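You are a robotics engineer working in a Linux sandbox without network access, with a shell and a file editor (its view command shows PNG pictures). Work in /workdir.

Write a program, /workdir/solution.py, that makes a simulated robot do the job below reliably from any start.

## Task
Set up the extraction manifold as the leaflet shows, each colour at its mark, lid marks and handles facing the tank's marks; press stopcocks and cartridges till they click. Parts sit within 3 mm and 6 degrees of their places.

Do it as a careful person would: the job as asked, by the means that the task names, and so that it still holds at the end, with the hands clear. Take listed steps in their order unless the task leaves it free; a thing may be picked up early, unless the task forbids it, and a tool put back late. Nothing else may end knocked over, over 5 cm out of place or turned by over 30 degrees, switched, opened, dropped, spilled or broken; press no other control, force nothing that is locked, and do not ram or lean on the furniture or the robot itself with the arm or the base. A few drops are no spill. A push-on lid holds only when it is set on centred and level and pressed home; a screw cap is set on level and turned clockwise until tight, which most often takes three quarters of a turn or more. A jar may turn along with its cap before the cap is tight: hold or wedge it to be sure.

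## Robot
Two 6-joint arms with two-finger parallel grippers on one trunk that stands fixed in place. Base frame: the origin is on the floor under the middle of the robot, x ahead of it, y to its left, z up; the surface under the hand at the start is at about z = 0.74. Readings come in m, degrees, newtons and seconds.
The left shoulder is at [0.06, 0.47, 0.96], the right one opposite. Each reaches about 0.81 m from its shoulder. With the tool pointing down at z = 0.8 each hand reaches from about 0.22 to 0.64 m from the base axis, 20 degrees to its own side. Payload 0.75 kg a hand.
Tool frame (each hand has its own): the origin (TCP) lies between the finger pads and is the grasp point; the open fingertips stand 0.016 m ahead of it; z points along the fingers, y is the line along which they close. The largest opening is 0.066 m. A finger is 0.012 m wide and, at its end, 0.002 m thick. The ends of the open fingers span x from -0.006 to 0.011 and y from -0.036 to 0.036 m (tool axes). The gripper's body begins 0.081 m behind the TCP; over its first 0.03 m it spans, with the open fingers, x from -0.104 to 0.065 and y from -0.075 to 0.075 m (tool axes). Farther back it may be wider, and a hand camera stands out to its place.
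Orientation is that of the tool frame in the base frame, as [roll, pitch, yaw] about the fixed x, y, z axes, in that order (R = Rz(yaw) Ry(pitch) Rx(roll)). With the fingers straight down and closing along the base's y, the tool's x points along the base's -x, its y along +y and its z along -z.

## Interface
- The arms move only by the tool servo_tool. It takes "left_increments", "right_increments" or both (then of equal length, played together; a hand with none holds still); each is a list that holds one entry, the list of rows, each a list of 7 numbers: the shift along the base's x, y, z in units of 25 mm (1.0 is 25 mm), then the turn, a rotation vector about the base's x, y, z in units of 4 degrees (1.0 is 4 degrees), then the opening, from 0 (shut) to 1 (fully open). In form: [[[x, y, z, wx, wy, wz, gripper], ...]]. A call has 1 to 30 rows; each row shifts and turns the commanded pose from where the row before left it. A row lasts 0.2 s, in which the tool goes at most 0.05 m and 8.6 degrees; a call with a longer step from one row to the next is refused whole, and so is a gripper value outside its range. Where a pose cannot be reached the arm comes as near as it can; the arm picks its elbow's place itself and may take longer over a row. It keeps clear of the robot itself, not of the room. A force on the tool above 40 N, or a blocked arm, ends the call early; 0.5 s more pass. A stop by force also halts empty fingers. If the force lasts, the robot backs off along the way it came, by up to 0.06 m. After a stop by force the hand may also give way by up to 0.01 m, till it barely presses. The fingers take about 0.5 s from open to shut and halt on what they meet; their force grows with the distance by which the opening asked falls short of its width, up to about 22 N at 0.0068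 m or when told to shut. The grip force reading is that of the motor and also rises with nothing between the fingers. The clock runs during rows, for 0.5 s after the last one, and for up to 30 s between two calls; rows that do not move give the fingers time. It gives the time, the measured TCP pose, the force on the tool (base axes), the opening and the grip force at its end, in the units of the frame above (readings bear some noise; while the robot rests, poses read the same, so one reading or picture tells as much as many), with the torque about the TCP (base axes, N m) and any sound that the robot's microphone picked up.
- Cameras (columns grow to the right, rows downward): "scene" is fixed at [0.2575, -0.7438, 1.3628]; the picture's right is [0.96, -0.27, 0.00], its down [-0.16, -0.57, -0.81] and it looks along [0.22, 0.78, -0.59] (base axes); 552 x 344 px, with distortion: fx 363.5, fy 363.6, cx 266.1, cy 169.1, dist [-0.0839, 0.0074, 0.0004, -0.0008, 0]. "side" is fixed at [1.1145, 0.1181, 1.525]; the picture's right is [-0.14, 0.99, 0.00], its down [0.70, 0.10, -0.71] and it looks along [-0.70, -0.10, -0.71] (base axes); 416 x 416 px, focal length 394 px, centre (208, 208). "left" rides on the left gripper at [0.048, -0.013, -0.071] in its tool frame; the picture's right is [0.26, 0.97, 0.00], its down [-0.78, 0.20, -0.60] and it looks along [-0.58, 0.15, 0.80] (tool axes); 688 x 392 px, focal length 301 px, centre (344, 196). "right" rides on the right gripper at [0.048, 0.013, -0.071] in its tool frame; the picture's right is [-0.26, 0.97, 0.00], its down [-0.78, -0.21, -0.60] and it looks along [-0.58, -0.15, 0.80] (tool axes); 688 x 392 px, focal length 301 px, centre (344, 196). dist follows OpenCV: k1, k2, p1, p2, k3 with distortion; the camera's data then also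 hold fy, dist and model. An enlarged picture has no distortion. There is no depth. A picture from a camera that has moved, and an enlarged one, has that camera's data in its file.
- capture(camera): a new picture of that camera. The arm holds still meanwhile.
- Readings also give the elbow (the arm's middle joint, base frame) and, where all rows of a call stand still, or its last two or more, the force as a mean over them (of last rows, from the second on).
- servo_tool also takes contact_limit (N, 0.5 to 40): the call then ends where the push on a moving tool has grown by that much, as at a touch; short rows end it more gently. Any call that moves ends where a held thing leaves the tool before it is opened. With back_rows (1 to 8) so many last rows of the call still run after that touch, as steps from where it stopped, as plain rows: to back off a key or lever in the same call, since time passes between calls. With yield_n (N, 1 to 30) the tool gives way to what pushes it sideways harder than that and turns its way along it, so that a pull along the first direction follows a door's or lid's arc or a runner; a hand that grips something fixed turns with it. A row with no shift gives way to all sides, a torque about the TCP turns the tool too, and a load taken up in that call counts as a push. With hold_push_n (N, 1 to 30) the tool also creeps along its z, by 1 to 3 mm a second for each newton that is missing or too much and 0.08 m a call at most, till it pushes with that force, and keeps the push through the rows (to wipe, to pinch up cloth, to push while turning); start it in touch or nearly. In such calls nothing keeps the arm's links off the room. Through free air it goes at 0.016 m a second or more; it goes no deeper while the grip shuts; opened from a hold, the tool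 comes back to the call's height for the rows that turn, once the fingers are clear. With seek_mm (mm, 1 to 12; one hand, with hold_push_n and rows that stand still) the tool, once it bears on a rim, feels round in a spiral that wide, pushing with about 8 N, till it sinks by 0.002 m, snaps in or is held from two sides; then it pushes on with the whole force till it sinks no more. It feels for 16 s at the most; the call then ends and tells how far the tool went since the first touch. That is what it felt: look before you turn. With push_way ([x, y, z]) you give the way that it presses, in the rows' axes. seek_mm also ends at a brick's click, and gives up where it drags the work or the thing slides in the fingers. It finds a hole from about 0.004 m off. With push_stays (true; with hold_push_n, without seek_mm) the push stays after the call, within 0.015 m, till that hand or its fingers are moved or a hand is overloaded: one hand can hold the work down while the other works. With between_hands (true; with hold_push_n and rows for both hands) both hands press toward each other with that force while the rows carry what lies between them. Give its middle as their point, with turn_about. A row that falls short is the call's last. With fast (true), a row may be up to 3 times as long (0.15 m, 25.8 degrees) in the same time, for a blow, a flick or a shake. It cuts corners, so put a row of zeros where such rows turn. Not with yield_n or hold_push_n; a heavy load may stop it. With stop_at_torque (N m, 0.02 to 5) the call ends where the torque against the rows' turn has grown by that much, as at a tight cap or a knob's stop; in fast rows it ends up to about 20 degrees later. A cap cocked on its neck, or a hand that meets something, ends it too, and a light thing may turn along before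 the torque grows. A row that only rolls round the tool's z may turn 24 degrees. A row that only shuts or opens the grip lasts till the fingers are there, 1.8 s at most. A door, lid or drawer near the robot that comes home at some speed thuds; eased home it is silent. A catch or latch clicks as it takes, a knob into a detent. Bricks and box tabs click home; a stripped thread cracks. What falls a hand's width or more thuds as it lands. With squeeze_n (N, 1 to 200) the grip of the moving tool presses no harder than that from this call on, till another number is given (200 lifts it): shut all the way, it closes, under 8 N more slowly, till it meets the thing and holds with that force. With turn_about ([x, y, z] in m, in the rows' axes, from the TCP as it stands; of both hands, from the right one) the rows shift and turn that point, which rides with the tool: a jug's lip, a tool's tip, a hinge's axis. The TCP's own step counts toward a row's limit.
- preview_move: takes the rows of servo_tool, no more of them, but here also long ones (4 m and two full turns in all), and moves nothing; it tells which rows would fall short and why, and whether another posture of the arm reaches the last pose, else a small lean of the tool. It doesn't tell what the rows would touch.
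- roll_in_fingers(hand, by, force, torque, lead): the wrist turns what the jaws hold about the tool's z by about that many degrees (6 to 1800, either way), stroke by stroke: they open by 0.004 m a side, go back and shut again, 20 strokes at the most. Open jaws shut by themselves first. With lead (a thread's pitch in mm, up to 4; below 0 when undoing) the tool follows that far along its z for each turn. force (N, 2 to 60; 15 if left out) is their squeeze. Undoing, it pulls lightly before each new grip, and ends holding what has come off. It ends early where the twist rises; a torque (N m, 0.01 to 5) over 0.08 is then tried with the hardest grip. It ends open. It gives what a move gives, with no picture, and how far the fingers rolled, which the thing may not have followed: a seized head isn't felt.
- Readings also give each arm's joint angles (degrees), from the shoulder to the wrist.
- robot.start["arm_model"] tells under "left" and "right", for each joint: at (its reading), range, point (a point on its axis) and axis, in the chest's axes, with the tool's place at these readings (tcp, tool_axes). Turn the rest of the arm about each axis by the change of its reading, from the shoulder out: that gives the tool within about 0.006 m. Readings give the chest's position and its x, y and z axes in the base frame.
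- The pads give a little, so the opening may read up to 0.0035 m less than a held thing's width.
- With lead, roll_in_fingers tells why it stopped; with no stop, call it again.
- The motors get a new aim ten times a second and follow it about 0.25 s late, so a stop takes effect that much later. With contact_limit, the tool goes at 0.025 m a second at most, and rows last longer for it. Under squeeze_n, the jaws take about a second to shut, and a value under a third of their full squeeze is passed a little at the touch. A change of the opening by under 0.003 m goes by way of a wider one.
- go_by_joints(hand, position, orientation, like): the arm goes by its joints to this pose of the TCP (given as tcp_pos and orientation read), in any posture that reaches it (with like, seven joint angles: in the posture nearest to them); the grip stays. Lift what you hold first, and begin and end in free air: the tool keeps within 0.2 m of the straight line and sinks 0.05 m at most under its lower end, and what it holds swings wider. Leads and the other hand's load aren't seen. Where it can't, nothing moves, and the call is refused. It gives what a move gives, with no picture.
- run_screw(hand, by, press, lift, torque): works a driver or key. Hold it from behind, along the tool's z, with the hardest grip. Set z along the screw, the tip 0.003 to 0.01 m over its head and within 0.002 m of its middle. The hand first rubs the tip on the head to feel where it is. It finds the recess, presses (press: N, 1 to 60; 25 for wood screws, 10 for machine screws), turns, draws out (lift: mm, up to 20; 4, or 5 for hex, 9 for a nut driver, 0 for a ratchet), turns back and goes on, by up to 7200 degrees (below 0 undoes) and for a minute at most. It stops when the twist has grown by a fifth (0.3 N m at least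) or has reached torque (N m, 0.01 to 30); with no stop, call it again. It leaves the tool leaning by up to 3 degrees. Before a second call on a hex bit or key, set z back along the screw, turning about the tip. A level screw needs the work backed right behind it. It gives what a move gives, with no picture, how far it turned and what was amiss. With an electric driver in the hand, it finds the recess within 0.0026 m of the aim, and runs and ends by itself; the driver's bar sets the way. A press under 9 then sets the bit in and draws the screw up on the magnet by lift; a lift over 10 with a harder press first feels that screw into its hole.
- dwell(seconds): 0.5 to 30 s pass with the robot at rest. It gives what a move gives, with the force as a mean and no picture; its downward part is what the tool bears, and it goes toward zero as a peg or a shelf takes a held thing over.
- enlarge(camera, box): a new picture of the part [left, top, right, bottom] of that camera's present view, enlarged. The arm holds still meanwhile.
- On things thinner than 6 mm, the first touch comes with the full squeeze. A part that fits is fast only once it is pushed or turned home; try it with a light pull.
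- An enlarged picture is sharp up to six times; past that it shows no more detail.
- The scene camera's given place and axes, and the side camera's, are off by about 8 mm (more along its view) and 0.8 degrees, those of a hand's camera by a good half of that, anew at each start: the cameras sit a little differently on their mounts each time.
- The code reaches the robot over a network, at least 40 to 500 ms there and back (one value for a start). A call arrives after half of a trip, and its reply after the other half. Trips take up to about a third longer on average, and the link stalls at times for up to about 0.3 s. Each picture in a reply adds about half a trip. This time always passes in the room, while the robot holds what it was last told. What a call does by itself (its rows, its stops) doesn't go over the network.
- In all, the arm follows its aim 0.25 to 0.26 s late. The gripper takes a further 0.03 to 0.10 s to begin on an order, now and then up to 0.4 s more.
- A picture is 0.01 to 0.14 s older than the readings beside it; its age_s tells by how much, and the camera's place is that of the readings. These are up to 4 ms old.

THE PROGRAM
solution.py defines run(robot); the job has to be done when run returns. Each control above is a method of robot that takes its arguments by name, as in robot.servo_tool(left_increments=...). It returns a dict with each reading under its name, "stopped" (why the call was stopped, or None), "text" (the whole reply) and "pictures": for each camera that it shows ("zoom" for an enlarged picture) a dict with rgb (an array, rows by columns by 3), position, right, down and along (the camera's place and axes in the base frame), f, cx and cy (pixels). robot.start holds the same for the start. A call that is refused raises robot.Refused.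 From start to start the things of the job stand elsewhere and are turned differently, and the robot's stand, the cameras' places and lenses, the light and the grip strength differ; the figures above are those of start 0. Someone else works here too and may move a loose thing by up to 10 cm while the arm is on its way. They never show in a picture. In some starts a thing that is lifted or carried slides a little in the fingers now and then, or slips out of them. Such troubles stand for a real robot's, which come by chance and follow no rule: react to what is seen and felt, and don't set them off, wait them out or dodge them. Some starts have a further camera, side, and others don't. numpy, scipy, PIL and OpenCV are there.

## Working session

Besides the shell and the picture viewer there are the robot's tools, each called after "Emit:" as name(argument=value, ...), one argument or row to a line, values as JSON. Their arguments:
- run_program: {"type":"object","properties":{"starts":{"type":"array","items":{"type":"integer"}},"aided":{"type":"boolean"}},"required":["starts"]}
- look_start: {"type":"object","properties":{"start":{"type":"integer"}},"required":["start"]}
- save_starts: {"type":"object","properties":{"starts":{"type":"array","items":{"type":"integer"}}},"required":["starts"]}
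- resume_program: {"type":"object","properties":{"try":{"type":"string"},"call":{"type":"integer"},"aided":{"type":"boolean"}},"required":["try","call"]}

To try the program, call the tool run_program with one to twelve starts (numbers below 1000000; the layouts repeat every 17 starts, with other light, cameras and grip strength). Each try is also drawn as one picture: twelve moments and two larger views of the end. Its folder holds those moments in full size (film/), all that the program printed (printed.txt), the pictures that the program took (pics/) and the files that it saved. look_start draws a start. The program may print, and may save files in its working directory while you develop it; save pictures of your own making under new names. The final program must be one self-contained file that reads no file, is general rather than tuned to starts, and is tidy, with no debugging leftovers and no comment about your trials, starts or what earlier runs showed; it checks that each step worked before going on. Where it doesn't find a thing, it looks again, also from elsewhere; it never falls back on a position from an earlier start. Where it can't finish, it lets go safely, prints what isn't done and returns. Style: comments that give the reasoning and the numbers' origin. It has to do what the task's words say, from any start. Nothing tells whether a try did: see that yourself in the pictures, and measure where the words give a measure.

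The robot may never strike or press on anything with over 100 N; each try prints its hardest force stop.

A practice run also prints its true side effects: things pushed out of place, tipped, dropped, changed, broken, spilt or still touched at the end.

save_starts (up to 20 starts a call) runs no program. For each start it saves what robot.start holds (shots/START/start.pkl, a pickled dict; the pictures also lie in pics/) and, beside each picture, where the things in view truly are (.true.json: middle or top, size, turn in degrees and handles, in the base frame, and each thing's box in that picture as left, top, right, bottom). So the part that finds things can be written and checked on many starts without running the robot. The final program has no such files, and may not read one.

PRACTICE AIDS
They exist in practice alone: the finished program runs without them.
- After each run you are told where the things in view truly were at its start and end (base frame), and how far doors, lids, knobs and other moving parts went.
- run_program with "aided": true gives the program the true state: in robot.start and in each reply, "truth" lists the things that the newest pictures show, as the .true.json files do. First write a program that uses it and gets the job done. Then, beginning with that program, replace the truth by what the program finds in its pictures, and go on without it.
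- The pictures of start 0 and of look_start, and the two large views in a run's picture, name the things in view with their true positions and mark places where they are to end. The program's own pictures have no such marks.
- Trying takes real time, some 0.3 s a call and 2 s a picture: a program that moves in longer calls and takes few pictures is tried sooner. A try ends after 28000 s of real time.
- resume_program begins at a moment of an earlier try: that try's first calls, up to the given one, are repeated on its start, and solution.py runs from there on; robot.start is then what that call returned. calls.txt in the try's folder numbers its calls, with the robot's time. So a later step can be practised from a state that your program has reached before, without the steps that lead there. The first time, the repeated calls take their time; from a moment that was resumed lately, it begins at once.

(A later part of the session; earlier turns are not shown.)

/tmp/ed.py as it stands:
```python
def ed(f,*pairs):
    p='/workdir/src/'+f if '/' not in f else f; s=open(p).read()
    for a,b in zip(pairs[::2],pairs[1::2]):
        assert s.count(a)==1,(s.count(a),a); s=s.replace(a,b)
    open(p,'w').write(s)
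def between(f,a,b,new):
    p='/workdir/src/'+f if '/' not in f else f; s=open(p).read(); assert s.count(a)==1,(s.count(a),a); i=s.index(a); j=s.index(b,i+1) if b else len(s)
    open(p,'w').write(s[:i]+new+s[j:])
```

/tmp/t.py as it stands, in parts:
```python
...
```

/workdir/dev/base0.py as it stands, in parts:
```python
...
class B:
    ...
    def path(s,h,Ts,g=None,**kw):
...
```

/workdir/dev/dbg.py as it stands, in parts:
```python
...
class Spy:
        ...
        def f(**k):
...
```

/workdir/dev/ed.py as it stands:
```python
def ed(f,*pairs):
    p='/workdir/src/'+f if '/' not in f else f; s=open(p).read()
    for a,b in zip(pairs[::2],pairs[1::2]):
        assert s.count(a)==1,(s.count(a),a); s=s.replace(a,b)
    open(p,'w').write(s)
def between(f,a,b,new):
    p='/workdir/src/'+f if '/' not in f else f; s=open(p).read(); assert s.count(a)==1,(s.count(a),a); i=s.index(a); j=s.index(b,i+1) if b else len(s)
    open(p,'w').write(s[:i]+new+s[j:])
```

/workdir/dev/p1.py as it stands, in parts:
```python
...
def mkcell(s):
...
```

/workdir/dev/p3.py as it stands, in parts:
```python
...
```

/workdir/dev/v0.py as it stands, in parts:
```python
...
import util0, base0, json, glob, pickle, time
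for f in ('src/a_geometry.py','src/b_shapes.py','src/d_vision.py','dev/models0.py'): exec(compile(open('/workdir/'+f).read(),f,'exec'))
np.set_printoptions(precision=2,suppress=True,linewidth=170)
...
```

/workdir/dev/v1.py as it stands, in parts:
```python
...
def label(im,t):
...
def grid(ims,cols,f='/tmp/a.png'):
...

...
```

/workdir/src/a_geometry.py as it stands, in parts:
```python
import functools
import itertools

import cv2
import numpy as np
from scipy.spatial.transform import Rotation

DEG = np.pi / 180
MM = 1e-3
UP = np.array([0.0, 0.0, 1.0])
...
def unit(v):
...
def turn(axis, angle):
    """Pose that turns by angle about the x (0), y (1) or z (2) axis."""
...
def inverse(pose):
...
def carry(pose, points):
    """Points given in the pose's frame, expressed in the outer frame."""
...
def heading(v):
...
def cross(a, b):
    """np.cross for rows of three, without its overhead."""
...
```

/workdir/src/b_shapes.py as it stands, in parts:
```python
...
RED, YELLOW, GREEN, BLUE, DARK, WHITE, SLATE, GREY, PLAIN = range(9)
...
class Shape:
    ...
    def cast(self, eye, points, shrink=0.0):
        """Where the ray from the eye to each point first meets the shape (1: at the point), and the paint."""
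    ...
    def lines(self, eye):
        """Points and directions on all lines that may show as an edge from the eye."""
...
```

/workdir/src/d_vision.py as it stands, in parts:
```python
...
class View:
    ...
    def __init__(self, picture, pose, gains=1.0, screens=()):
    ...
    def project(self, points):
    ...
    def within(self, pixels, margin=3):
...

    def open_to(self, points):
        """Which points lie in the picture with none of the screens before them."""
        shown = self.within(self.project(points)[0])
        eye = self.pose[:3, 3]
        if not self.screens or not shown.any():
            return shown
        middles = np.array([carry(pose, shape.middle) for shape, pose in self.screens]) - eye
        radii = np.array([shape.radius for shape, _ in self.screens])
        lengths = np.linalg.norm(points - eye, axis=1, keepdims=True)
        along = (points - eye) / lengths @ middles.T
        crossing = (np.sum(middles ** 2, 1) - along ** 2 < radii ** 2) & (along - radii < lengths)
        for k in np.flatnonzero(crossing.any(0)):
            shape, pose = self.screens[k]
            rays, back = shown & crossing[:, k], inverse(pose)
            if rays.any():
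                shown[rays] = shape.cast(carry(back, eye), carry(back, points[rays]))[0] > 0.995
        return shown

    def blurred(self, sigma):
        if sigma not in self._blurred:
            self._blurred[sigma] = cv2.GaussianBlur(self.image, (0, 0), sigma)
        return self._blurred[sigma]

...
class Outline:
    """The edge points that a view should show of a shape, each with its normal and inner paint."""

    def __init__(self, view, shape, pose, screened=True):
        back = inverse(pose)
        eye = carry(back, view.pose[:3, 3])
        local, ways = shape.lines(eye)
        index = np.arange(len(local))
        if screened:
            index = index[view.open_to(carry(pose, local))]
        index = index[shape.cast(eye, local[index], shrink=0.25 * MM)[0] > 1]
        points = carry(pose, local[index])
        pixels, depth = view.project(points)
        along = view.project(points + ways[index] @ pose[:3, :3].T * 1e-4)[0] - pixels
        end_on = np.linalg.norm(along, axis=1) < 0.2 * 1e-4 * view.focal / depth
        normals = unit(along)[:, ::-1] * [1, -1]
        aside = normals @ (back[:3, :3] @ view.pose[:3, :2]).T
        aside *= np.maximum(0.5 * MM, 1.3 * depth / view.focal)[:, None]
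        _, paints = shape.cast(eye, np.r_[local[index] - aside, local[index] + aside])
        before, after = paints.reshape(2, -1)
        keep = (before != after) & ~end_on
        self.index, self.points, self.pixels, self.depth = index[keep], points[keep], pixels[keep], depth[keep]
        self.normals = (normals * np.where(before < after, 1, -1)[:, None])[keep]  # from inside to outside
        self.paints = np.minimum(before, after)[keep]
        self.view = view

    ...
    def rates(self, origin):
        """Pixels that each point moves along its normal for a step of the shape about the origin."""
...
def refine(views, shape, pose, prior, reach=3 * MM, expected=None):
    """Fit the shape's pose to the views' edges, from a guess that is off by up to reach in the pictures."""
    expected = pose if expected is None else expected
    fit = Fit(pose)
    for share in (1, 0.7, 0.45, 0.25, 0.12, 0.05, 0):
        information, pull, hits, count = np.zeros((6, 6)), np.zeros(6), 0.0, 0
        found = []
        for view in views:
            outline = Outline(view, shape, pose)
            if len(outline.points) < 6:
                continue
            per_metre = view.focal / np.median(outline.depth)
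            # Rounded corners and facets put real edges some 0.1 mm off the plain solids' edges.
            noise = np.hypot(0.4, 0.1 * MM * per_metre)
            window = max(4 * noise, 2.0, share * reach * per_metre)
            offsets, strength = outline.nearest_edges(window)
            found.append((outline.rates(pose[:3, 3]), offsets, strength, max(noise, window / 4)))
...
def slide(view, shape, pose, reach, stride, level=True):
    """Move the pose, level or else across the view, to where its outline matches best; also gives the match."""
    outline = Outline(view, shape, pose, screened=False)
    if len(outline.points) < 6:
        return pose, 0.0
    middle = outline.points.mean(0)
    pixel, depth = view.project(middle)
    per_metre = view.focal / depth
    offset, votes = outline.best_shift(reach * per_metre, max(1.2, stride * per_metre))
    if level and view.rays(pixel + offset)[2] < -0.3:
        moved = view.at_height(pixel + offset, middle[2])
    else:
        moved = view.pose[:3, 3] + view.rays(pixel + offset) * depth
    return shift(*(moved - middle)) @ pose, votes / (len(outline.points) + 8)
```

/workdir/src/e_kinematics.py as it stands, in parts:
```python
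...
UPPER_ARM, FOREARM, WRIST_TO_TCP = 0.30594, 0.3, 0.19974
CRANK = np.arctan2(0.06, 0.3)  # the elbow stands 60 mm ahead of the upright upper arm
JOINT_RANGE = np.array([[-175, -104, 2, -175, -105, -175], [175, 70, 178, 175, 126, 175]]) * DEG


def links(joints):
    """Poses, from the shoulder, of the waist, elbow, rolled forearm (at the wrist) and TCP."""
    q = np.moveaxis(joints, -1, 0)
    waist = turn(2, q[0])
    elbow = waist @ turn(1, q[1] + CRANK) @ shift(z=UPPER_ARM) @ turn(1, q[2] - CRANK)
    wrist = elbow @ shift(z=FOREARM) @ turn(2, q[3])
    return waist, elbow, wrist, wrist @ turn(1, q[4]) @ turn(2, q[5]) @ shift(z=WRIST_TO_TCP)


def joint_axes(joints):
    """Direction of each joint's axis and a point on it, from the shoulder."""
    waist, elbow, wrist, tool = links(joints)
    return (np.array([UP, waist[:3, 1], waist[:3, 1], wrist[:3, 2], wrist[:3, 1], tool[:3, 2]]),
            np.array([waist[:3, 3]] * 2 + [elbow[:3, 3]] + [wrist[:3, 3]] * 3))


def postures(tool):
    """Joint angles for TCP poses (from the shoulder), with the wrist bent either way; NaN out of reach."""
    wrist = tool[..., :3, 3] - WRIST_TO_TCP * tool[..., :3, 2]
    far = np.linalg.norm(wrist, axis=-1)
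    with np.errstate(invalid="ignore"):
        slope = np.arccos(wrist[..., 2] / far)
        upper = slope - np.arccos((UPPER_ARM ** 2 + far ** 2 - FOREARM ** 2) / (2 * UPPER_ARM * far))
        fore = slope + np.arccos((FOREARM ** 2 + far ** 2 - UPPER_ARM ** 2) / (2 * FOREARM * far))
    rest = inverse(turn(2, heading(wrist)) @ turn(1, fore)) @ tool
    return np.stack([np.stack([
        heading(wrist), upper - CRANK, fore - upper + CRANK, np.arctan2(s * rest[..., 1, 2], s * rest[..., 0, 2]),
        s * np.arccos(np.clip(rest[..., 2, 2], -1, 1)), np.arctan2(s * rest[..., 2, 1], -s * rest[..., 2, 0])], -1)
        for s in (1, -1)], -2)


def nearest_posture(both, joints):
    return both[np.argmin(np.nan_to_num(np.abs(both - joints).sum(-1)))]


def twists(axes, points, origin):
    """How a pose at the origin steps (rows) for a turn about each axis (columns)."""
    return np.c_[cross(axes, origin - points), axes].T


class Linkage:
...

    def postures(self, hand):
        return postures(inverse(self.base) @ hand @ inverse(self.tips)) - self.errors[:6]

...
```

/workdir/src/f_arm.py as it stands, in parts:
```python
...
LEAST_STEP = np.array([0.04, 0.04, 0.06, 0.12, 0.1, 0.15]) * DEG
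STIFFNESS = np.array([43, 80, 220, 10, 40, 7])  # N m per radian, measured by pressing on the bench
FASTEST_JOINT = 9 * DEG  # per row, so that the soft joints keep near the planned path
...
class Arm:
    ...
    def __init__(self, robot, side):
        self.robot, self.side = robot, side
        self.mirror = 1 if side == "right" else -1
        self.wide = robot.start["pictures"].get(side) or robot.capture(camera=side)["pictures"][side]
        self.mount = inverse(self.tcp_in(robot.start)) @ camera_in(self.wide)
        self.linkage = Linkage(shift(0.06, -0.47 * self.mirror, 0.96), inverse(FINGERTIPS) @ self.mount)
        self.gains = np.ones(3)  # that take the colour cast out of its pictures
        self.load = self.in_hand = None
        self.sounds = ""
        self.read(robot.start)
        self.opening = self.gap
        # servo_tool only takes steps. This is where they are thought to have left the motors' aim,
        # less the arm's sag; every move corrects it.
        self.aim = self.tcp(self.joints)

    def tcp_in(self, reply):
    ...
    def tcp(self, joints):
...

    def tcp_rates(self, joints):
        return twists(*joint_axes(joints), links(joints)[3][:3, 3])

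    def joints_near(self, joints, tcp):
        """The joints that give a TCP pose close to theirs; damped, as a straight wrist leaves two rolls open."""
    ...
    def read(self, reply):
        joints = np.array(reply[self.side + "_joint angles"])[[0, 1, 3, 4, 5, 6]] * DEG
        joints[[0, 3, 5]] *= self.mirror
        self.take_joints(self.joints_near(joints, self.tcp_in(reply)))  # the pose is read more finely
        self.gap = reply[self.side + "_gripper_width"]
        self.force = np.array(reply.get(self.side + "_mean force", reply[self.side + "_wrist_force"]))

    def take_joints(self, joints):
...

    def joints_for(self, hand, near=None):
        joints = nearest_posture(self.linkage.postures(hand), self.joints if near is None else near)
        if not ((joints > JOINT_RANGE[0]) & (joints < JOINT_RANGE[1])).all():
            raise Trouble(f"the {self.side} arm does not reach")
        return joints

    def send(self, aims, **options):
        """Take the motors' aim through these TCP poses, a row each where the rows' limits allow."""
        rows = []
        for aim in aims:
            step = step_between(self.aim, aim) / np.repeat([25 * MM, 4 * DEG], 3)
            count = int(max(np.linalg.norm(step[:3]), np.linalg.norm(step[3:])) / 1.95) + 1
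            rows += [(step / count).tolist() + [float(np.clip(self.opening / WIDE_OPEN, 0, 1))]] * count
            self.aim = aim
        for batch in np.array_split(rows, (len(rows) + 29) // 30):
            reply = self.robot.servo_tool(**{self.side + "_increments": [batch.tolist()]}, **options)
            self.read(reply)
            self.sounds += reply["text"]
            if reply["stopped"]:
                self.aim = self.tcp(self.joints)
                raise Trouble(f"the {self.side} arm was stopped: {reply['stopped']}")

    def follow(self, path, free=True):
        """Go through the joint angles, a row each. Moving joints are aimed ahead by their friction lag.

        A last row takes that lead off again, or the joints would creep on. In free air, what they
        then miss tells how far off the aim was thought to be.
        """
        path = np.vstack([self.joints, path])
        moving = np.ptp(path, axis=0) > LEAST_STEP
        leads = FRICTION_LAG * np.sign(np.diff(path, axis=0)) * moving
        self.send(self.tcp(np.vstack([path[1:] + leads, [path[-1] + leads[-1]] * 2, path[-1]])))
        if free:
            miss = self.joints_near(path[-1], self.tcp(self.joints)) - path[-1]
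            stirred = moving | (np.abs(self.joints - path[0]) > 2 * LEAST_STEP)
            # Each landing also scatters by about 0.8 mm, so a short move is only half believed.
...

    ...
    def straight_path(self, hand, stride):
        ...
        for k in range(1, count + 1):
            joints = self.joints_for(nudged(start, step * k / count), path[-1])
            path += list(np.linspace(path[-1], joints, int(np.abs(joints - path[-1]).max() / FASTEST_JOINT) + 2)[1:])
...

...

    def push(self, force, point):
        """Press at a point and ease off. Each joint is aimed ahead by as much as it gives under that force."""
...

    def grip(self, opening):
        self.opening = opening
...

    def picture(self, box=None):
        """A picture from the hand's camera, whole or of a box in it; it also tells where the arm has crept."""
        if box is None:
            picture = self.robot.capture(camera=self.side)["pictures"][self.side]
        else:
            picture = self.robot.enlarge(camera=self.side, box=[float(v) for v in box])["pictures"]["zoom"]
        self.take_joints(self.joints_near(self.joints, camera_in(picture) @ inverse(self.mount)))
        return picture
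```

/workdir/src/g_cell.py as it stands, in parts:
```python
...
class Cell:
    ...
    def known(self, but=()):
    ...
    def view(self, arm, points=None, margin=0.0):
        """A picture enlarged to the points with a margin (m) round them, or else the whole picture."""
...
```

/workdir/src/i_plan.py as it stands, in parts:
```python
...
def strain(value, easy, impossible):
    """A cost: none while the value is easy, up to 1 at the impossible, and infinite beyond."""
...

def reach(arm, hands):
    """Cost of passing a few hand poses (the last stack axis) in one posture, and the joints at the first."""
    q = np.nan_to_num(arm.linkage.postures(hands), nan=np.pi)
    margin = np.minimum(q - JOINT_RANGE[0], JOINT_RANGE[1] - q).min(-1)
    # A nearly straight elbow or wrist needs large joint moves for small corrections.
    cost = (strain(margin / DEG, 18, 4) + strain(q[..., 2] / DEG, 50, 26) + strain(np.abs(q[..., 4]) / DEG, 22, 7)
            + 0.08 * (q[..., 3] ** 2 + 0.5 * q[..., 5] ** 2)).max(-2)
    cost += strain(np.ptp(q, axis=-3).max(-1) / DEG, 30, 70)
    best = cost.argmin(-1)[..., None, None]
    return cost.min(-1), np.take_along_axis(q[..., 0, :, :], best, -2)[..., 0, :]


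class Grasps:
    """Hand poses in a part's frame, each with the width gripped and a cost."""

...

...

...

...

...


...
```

```bash
cd /workdir/dev && cp /tmp/t.py t.py && python3 t.py
```

```text
[(('board', 0, 16), 17), (('board', 0, 19), 17), (('cartridge', 79, 13), 1), (('cartridge', 80, 12), 3), (('cartridge', 81, 12), 1), (('cartridge', 87, 16), 1), (('cartridge', 88, 9), 56), (('cartridge', 88, 17), 3), (('cartridge', 90, 16), 2), (('cartridge', 92, 11), 1), (('leaflet', 0, 133), 7), (('lid', 0, 20), 1), (('lid', 0, 28), 16), (('rack', 0, 45), 1), (('rack', 0, 53), 13), (('rack', 2, 49), 1), (('rack', 10, 50), 1), (('rack', 17, 51), 1), (('stopcock', 41, 17), 10), (('stopcock', 87, 10), 1), (('stopcock', 90, 7), 4), (('stopcock', 90, 9), 1), (('stopcock', 90, 10), 1), (('stopcock', 103, 11), 1), (('stopcock', 124, 10), 50), (('tank', 0, 55), 17), (('tube', 0, 49), 68)]
[{'name': 'red stopcock', 'centre': [0.52, -0.276, 0.75], 'size': [0.016, 0.02, 0.029], 'yaw': 3.0, 'tilt': 124, 'foot_top_z': [0.733, 0.767]}, {'name': 'yellow stopcock', 'centre': [0.307, -0.194, 0.757], 'size': [0.016, 0.02, 0.029], 'yaw': 112.0, 'tilt': 41, 'foot_top_z': [0.74, 0.775]}]
[([0.742, -0.016, 0.873], -88.0), ([0.78, -0.078, 0.873], -90.0), ([0.692, 0.019, 0.873], -92.0), ([0.742, 0.01, 0.873], -87.0), ([0.796, -0.037, 0.873], -93.0), ([0.77, -0.05, 0.873], -90.0), ([0.746, -0.008, 0.873], -93.0)]
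[([0.525, 0.3], -90.0), ([0.539, -0.346], -89.0), ([0.425, 0.3], -90.0), ([0.427, -0.315], -95.0), ([0.476, -0.352], -92.0), ([0.475, 0.25], -90.0), ([0.525, -0.36], -90.0), ([0.525, 0.25], -90.0), ([0.475, -0.26], -90.0), ([0.475, 0.35], -90.0), ([0.521, -0.258], -90.0), ([0.525, 0.35], -90.0), ([0.425, 0.3], -90.0), ([0.425, -0.31], -90.0), ([0.492, -0.4], -87.0), ([0.475, 0.25], -90.0), ([0.475, -0.36], -90.0), ([0.475, 0.25], -90.0), ([0.475, 0.35], -90.0), ([0.475, -0.26], -90.0), ([0.375, 0.35], -90.0), ([0.375, -0.26], -90.0), ([0.525, -0.21], -90.0), ([0.525, 0.4], -90.0), ([0.425, -0.26], -90.0), ([0.425, 0.35], -90.0), ([0.475, -0.26], -90.0), ([0.475, 0.35], -90.0), ([0.475, -0.31], -90.0), ([0.475, 0.3], -90.0), ([0.506, -0.357], -85.0), ([0.475, 0.25], -90.0), ([0.425, -0.31], -90.0), ([0.425, 0.3], -90.0)]
[(90, -7, np.float64(6.5)), (90, -11, np.float64(6.6)), (90, -34, np.float64(7.0)), (90, -56, np.float64(7.2)), (129, 56, np.float64(11.7)), (38, 56, np.float64(13.3)), (90, -79, np.float64(7.4)), (90, 90, np.float64(12.8)), (122, 90, np.float64(10.9)), (43, 90, np.float64(12.4)), (0, 0, np.float64(16.5)), (180, 180, np.float64(12.5))]
[(88, 11, np.float64(8.8)), (88, -11, np.float64(8.8)), (88, 34, np.float64(8.8)), (88, -34, np.float64(8.8)), (88, 56, np.float64(8.8)), (88, -56, np.float64(8.8)), (88, 79, np.float64(8.8)), (88, -79, np.float64(8.8)), (0, 0, np.float64(40.0)), (180, 0, np.float64(33.0))]
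```

```bash
cd /workdir/dev && python3 p3.py; cat > t.py <<'E'
from p1 import *
ims=[]
for s in (0,1,2,3,5,7,9,11,15):
    c=mkcell(s); im=np.full((400,460,3),255,np.uint8); f=lambda P:np.c_[(.2-P[:,1])*600,(.85-P[:,0])*600].astype(np.int32)
    for t in c.boards+c.known(c.boards):
        for b in t.shape.bodies: cv2.polylines(im,[cv2.convexHull(f(carry(t.pose,b.corners)))],True,[(0,0,255),(0,200,220),(0,160,0),(255,0,0)][b.paint] if b.paint<4 else (90,90,90),1)
    cv2.circle(im,tuple(f(np.array([[.06,-.47]]))[0].tolist()),360,(200,200,200)); ims.append(label(im,s))
grid(ims,3)
E
rm -f /tmp/a.png; python3 t.py
```

```text
0 red stopcock [ 0.7  -0.19  0.75] axis [ 0.06  0.83 -0.56] near [] left reach 0 room 57 right reach 1 room 57
1 yellow stopcock [ 0.61 -0.1   0.75] axis [ 0.48  0.68 -0.56] near [] left reach 0 room 13 right reach 31 room 13
2 blue stopcock [ 0.6  -0.04  0.75] axis [-0.3   0.77 -0.56] near [] left reach 0 room 20 right reach 6 room 20
3 red cartridge [ 0.69 -0.16  0.75] axis [-0.24  0.97  0.03] near [] left reach 0 room 24 right reach 19 room 24
5 yellow cartridge [ 0.63 -0.14  0.75] axis [ 0.68 -0.73  0.03] near [('cartridge board', 9)] left reach 0 room 16 right reach 74 room 16
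11 blue cartridge [ 0.64 -0.09  0.75] axis [-0.87  0.5   0.03] near [('tank', 16), ('cartridge board', 14)] left reach 0 room 14 right reach 33 room 14
0 blue cartridge [ 0.62 -0.13  0.75] axis [-0.02  1.    0.03] near [] left reach 0 room 38 right reach 78 room 38
3 blue stopcock [ 0.63 -0.39  0.75] axis [0.67 0.74 0.  ] near [('cartridge board', 7)] left reach 0 room 60 right reach 85 room 60
7 blue stopcock [ 0.52 -0.03  0.75] axis [ 0.61 -0.57 -0.56] near [] left reach 20 room 29 right reach 39 room 29
9 red stopcock [ 0.52 -0.14  0.75] axis [-0.94 -0.34  0.  ] near [('cartridge board', 2)] left reach 0 room 7 right reach 192 room 7
11 green stopcock [0.47 0.14 0.75] axis [ 0.16 -0.81 -0.56] near [] left reach 90 room 38 right reach 0 room 38
```

View /tmp/a.png

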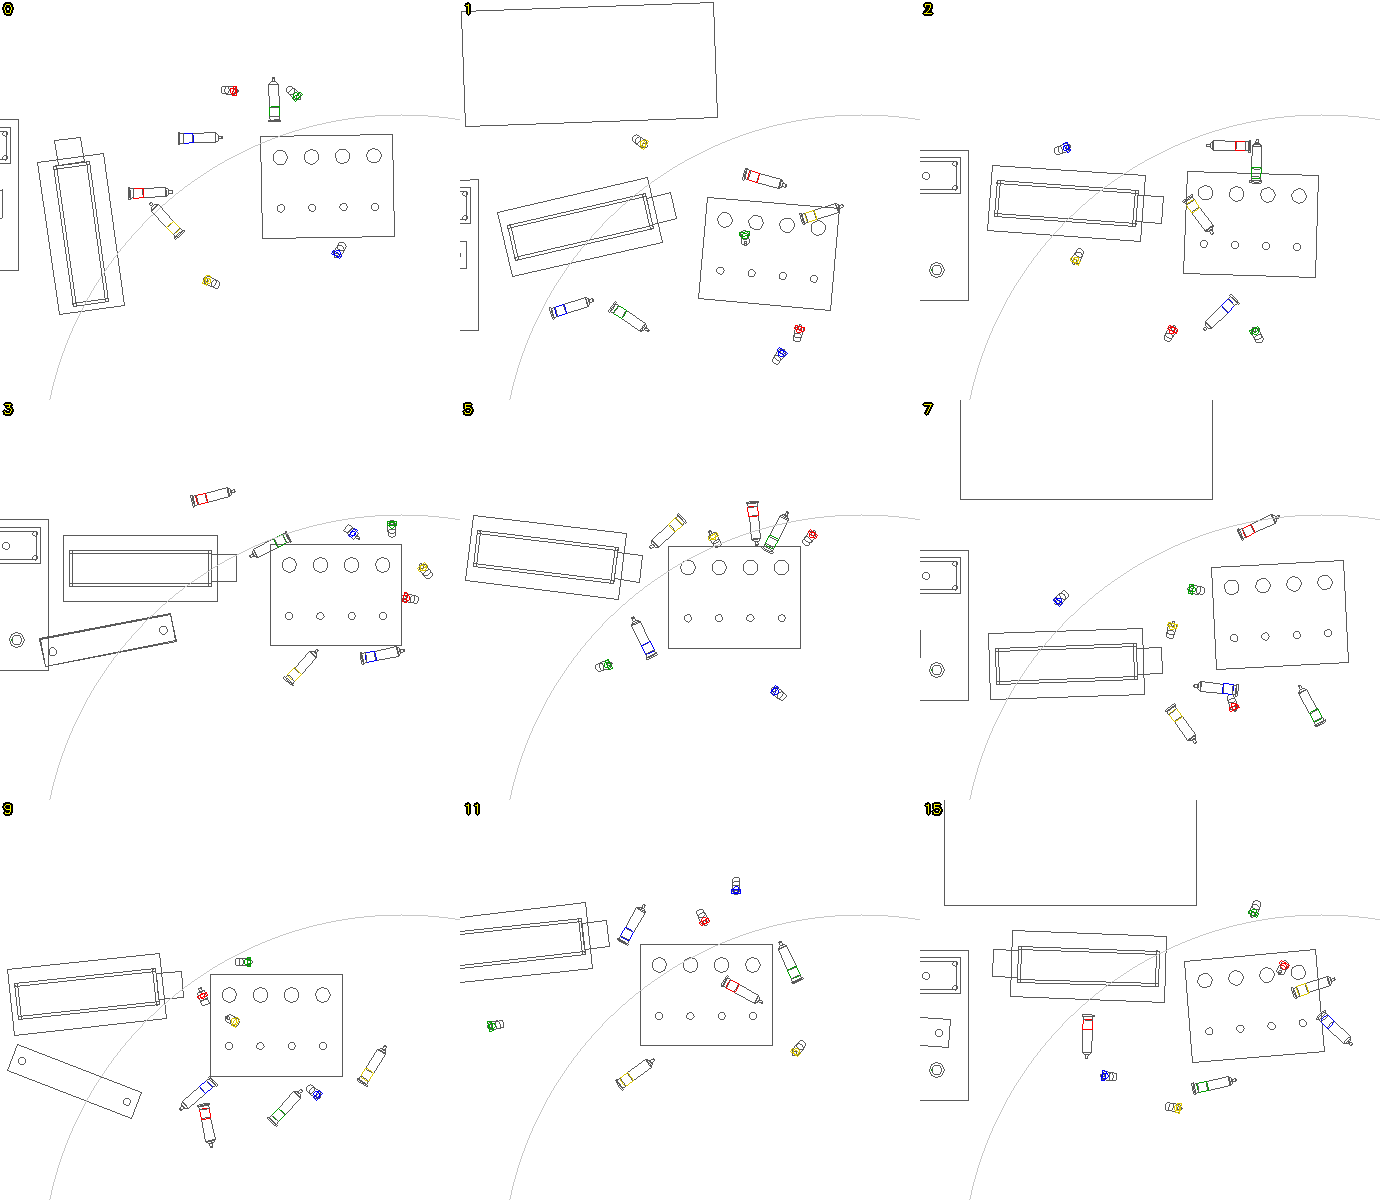

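```bash
cd /workdir/dev && python3 - <<'E'
from ed import *
ed('a_geometry.py','import functools\nimport itertools\n','import contextlib\nimport functools\nimport itertools\n',
'from scipy.spatial.transform','from scipy.linalg import block_diag\nfrom scipy.spatial.transform')
between('e_kinematics.py','JOINT_RANGE =','def links','''# The wrist is kept bent one way: servo_tool does not take it through the straight posture.
JOINT_RANGE = np.array([[-175, -104, 2, -178, 3, -178], [175, 70, 178, 178, 126, 178]]) * DEG
# How far each joint (rows) gives under the weight that hangs out along the upper arm, the
# forearm, the tool's z and its x (columns) when that is level; fitted to readings at rest.
SAG = np.array([[0, 0, 0, 0], [1.09, .45, .21, -.08], [0, .57, -.04, -.08], [0, 0, .89, -.06],
                [0, 0, .16, .14], [0, 0, 0, .28]]) * DEG


''')
between('e_kinematics.py','def joint_axes','def twists','''def joint_axes(joints):
    """Direction of each joint's axis and a point on it, from the shoulder."""
    waist, elbow, wrist, tool = [link[..., :3, :] for link in links(joints)]
    return (np.stack([waist[..., 2], waist[..., 1], waist[..., 1], wrist[..., 2], wrist[..., 1], tool[..., 2]], -2),
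            np.stack([waist[..., 3]] * 2 + [elbow[..., 3]] + [wrist[..., 3]] * 3, -2))


def sag(joints):
    """How far beyond its aim each joint comes to rest under the arm's weight."""
    _, elbow, _, tool = [link[..., :3, :] for link in links(joints)]
    levers = np.stack([unit(elbow[..., 3]), elbow[..., 2], tool[..., 2], tool[..., 0]], -2)
    return np.sum(joint_axes(joints)[0] * cross(SAG @ levers, -UP), -1)


def posture(tool):
    """Joint angles for TCP poses (from the shoulder); NaN out of reach."""
    wrist = tool[..., :3, 3] - WRIST_TO_TCP * tool[..., :3, 2]
    far = np.linalg.norm(wrist, axis=-1)
    with np.errstate(invalid="ignore"):
        slope = np.arccos(wrist[..., 2] / far)
        upper = slope - np.arccos((UPPER_ARM ** 2 + far ** 2 - FOREARM ** 2) / (2 * UPPER_ARM * far))
        fore = slope + np.arccos((FOREARM ** 2 + far ** 2 - UPPER_ARM ** 2) / (2 * FOREARM * far))
    rest = inverse(turn(2, heading(wrist)) @ turn(1, fore)) @ tool
    return np.stack([heading(wrist), upper - CRANK, fore - upper + CRANK, heading(rest[..., 2]),
                     np.arccos(np.clip(rest[..., 2, 2], -1, 1)), np.arctan2(rest[..., 2, 1], -rest[..., 2, 0])], -1)


''')
ed('e_kinematics.py','''    def postures(self, hand):
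        return postures(''','''    def posture(self, hand):
        return posture(''')
ed('f_arm.py','STIFFNESS = np.array([43, 80, 220, 10, 40, 7])','STIFFNESS = np.array([100, 190, 520, 24, 96, 17])',
'''        self.sounds = ""
''','''        self.clicks = 0  # heard during its calls: parts that snapped in, less those that popped out
''',
'''        # servo_tool only takes steps. This is where they are thought to have left the motors' aim,
        # less the arm's sag; every move corrects it.
        self.aim = self.tcp(self.joints)
''','''        # servo_tool only takes steps. This is where they are thought to have left the motors' aim;
        # every move corrects it.
        self.aim = self.aim_for(self.joints)
''',
'''    def tcp_rates(self''','''    def aim_for(self, joints):
        return self.tcp(joints - sag(joints))

    def tcp_rates(self''',
'''        self.force = np.array(reply.get(self.side + "_mean force", reply[self.side + "_wrist_force"]))
''','''
    def listen(self, reply):
        for line in reply["text"].splitlines():
            if line.startswith("heard"):
                self.clicks += line.count("snap") - line.count("pop")
        return reply
''',
'''    def joints_for(self, hand, near=None):
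        joints = nearest_posture(self.linkage.postures(hand), self.joints if near is None else near)
''','''    @contextlib.contextmanager
    def supposing(self, joints):
        """Think for a while of the arm, with its load, as standing at these joint angles."""
        real = self.joints
        self.take_joints(joints)
        try:
            yield
        finally:
            self.take_joints(real)

    def joints_for(self, hand):
        joints = self.linkage.posture(hand)
''',
'''            self.read(reply)
            self.sounds += reply["text"]
            if reply["stopped"]:
                self.aim = self.tcp(self.joints)''','''            self.read(self.listen(reply))
            if reply["stopped"]:
                self.aim = self.aim_for(self.joints)''',
'self.send(self.tcp(np.vstack([path[1:]','self.send(self.aim_for(np.vstack([path[1:]',
'step * k / count), path[-1])','step * k / count))')
between('f_arm.py','    def push(self','    def grip','''    def bear_down(self, force, point):
        """Press down at a point and stay so. Each joint is aimed ahead by as much as it gives under that force."""
        ahead = self.linkage.rates(self.joints, point)[2, :6] * -force / STIFFNESS
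        self.follow([self.joints + ahead], free=False)

''')
between('f_arm.py','''        if box is None:
            picture''','        self.take_joints(self.joints_near(self.joints, camera_in','''        if box is None:
            reply = self.robot.capture(camera=self.side)
        else:
            reply = self.robot.enlarge(camera=self.side, box=[float(v) for v in box])
        picture = self.listen(reply)["pictures"][self.side if box is None else "zoom"]
''')
between('d_vision.py','    def open_to(self','    def blurred','''    def cast(self, points):
        """Where the ray to each point first meets one of the screens (1: at the point), and the paint there."""
        nearest, paints = np.full(len(points), np.inf), np.full(len(points), PLAIN)
        if not self.screens:
            return nearest, paints
        eye = self.pose[:3, 3]
        middles = np.array([carry(pose, shape.middle) for shape, pose in self.screens]) - eye
        radii = np.array([shape.radius for shape, _ in self.screens])
        crossing = np.sum(middles ** 2, 1) - (unit(points - eye) @ middles.T) ** 2 < radii ** 2
        for k in np.flatnonzero(crossing.any(0)):
            shape, pose = self.screens[k]
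            rays, back = np.flatnonzero(crossing[:, k]), inverse(pose)
            hits, found = shape.cast(carry(back, eye), carry(back, points[rays]))
            nearer = hits < nearest[rays]
            nearest[rays[nearer]], paints[rays[nearer]] = hits[nearer], found[nearer]
        return nearest, paints

''')
between('d_vision.py','    def __init__(self, view, shape, pose, screened=True)','        points = carry(pose, local[index])','''    def __init__(self, view, shape, pose):
        back = inverse(pose)
        eye = carry(back, view.pose[:3, 3])
        local, ways = shape.lines(eye)
        index = np.flatnonzero(view.within(view.project(carry(pose, local))[0]))
        index = index[shape.cast(eye, local[index], shrink=0.25 * MM)[0] > 1]
        hits, backdrop = view.cast(carry(pose, local[index]))
        index, backdrop = index[hits > 0.995], backdrop[hits > 0.995]
''')
ed('d_vision.py','''        keep = (before != after) & ~end_on
        self.index, self.points, self.pixels, self.depth = index[keep], points[keep], pixels[keep], depth[keep]''',
'''        blends_in = (np.minimum(before, after) == backdrop) & (np.maximum(before, after) == PLAIN)
        keep = (before != after) & ~end_on & ~blends_in
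        self.points, self.pixels, self.depth = points[keep], pixels[keep], depth[keep]''',
'Outline(view, shape, pose, screened=False)','Outline(view, shape, pose)')
between('i_plan.py','def reach(arm, hands)','class Grasps','''def reach(arm, hands):
    """Cost of passing through a few hand poses, given along the stack's last axis."""
    q = np.nan_to_num(arm.linkage.posture(hands), nan=np.pi)
    margin = np.minimum(q - JOINT_RANGE[0], JOINT_RANGE[1] - q).min(-1)
    # A nearly straight elbow or wrist needs large joint moves for small corrections.
    cost = (strain(margin / DEG, 19, 4) + strain(q[..., 2] / DEG, 50, 26)
            + 0.08 * (q[..., 3] ** 2 + 0.5 * q[..., 5] ** 2))
    return cost.max(-1) + strain(np.ptp(q, axis=-2).max(-1) / DEG, 30, 70)


''')
E
grep -n "heard" ../runs/01*/log.txt | head -5; python3 - <<'E'
import pickle
s=pickle.load(open('/workdir/shots/3/start.pkl','rb')); print(s.keys(), s['pictures'].keys(), s['pictures']['scene'].keys())
for k in range(17):
    s=pickle.load(open(f'/workdir/shots/{k}/start.pkl','rb')); print(s['left_tcp_pos'],s['right_tcp_pos'],s['right_orientation'],s['chest position'],'side' in s['pictures'])
E
```

```text
dict_keys(['stopped', 'text', 'time', 'left_tcp_pos', 'left_orientation', 'left_wrist_force', 'left_wrist_torque', 'left_gripper_width', 'left_grasp_force', 'left_joint angles', 'left_elbow', 'right_tcp_pos', 'right_orientation', 'right_wrist_force', 'right_wrist_torque', 'right_gripper_width', 'right_grasp_force', 'right_joint angles', 'right_elbow', 'chest position', 'chest axes', 'pictures', 'arm_model']) dict_keys(['scene', 'right', 'left', 'side']) dict_keys(['position', 'right', 'down', 'along', 'f', 'cx', 'cy', 'fy', 'dist', 'model', 'age_s', 'rgb'])
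[0.3712, 0.1909, 0.979] [0.3345, -0.1119, 1.0205] [-179.0, -0.7, -179.8] [-0.0001, -0.0002, 0.96] True
[0.4015, 0.2127, 0.9985] [0.3445, -0.0723, 1.0123] [-178.9, -0.8, -179.6] [-0.0, -0.0, 0.9601] True
[0.3262, 0.1374, 1.0367] [0.3704, -0.1913, 1.0274] [-179.2, -1.0, -179.8] [-0.0001, 0.0001, 0.96] True
[0.3895, 0.1495, 0.9772] [0.318, -0.1549, 1.0266] [-179.2, -0.7, -179.7] [-0.0001, -0.0, 0.96] True
[0.3432, 0.2387, 1.0056] [0.3466, -0.0586, 1.0151] [-178.9, -0.7, -179.5] [-0.0, -0.0, 0.9598] True
[0.3688, 0.1972, 1.014] [0.3819, -0.1666, 0.978] [-179.1, -0.9, -179.7] [-0.0001, -0.0, 0.96] True
[0.3277, 0.1325, 1.0332] [0.2638, -0.1193, 1.0878] [-178.9, -0.6, -179.8] [0.0001, -0.0, 0.9601] True
[0.3394, 0.0983, 1.0416] [0.3506, -0.2265, 1.0021] [-179.2, -0.9, -179.7] [-0.0, 0.0, 0.9598] True
[0.3448, 0.0765, 1.0018] [0.3086, -0.1732, 1.0549] [-179.2, -0.8, -179.7] [-0.0001, -0.0001, 0.96] True
[0.3673, 0.1994, 1.0018] [0.2788, -0.0758, 1.0635] [-179.0, -0.5, -179.7] [-0.0001, -0.0001, 0.96] True
[0.3206, 0.1507, 1.0317] [0.2669, -0.1115, 1.0611] [-179.0, -0.6, -179.7] [-0.0002, 0.0, 0.9601] True
[0.3022, 0.185, 1.0841] [0.34, -0.0896, 0.9769] [-178.9, -0.7, -179.7] [-0.0001, -0.0001, 0.96] True
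[0.427, 0.316, 1.0018] [0.3511, 0.0087, 0.9797] [-179.3, -0.5, -179.5] [-0.0001, -0.0, 0.9599] True
[0.4016, 0.2686, 1.0353] [0.3336, -0.1155, 0.979] [-179.1, -0.7, -179.8] [0.0001, 0.0002, 0.9598] True
[0.3335, 0.1173, 1.0025] [0.3314, -0.1204, 1.015] [-179.0, -0.8, -179.7] [-0.0, -0.0001, 0.96] True
[0.3418, 0.0869, 1.001] [0.369, -0.1944, 1.0079] [-179.2, -0.9, -179.8] [0.0, -0.0, 0.9599] True
[0.2695, 0.1057, 1.0681] [0.3725, -0.1876, 0.9797] [-179.3, -1.0, -179.8] [0.0002, 0.0, 0.9599] True
```

```bash
cd /workdir && grep -rh "heard" runs/009*/log.txt runs/01*/*.txt | cut -c1-200 | head -6
```

```text
296s c156 TEXT ['heard: snap'] None
299s c159 TEXT ['heard: pop'] None
407s c210 TEXT ['heard: snap'] None
460s c237 TEXT ['heard: snap'] None
470s c243 TEXT ['heard: thud, thud, thud'] None
```

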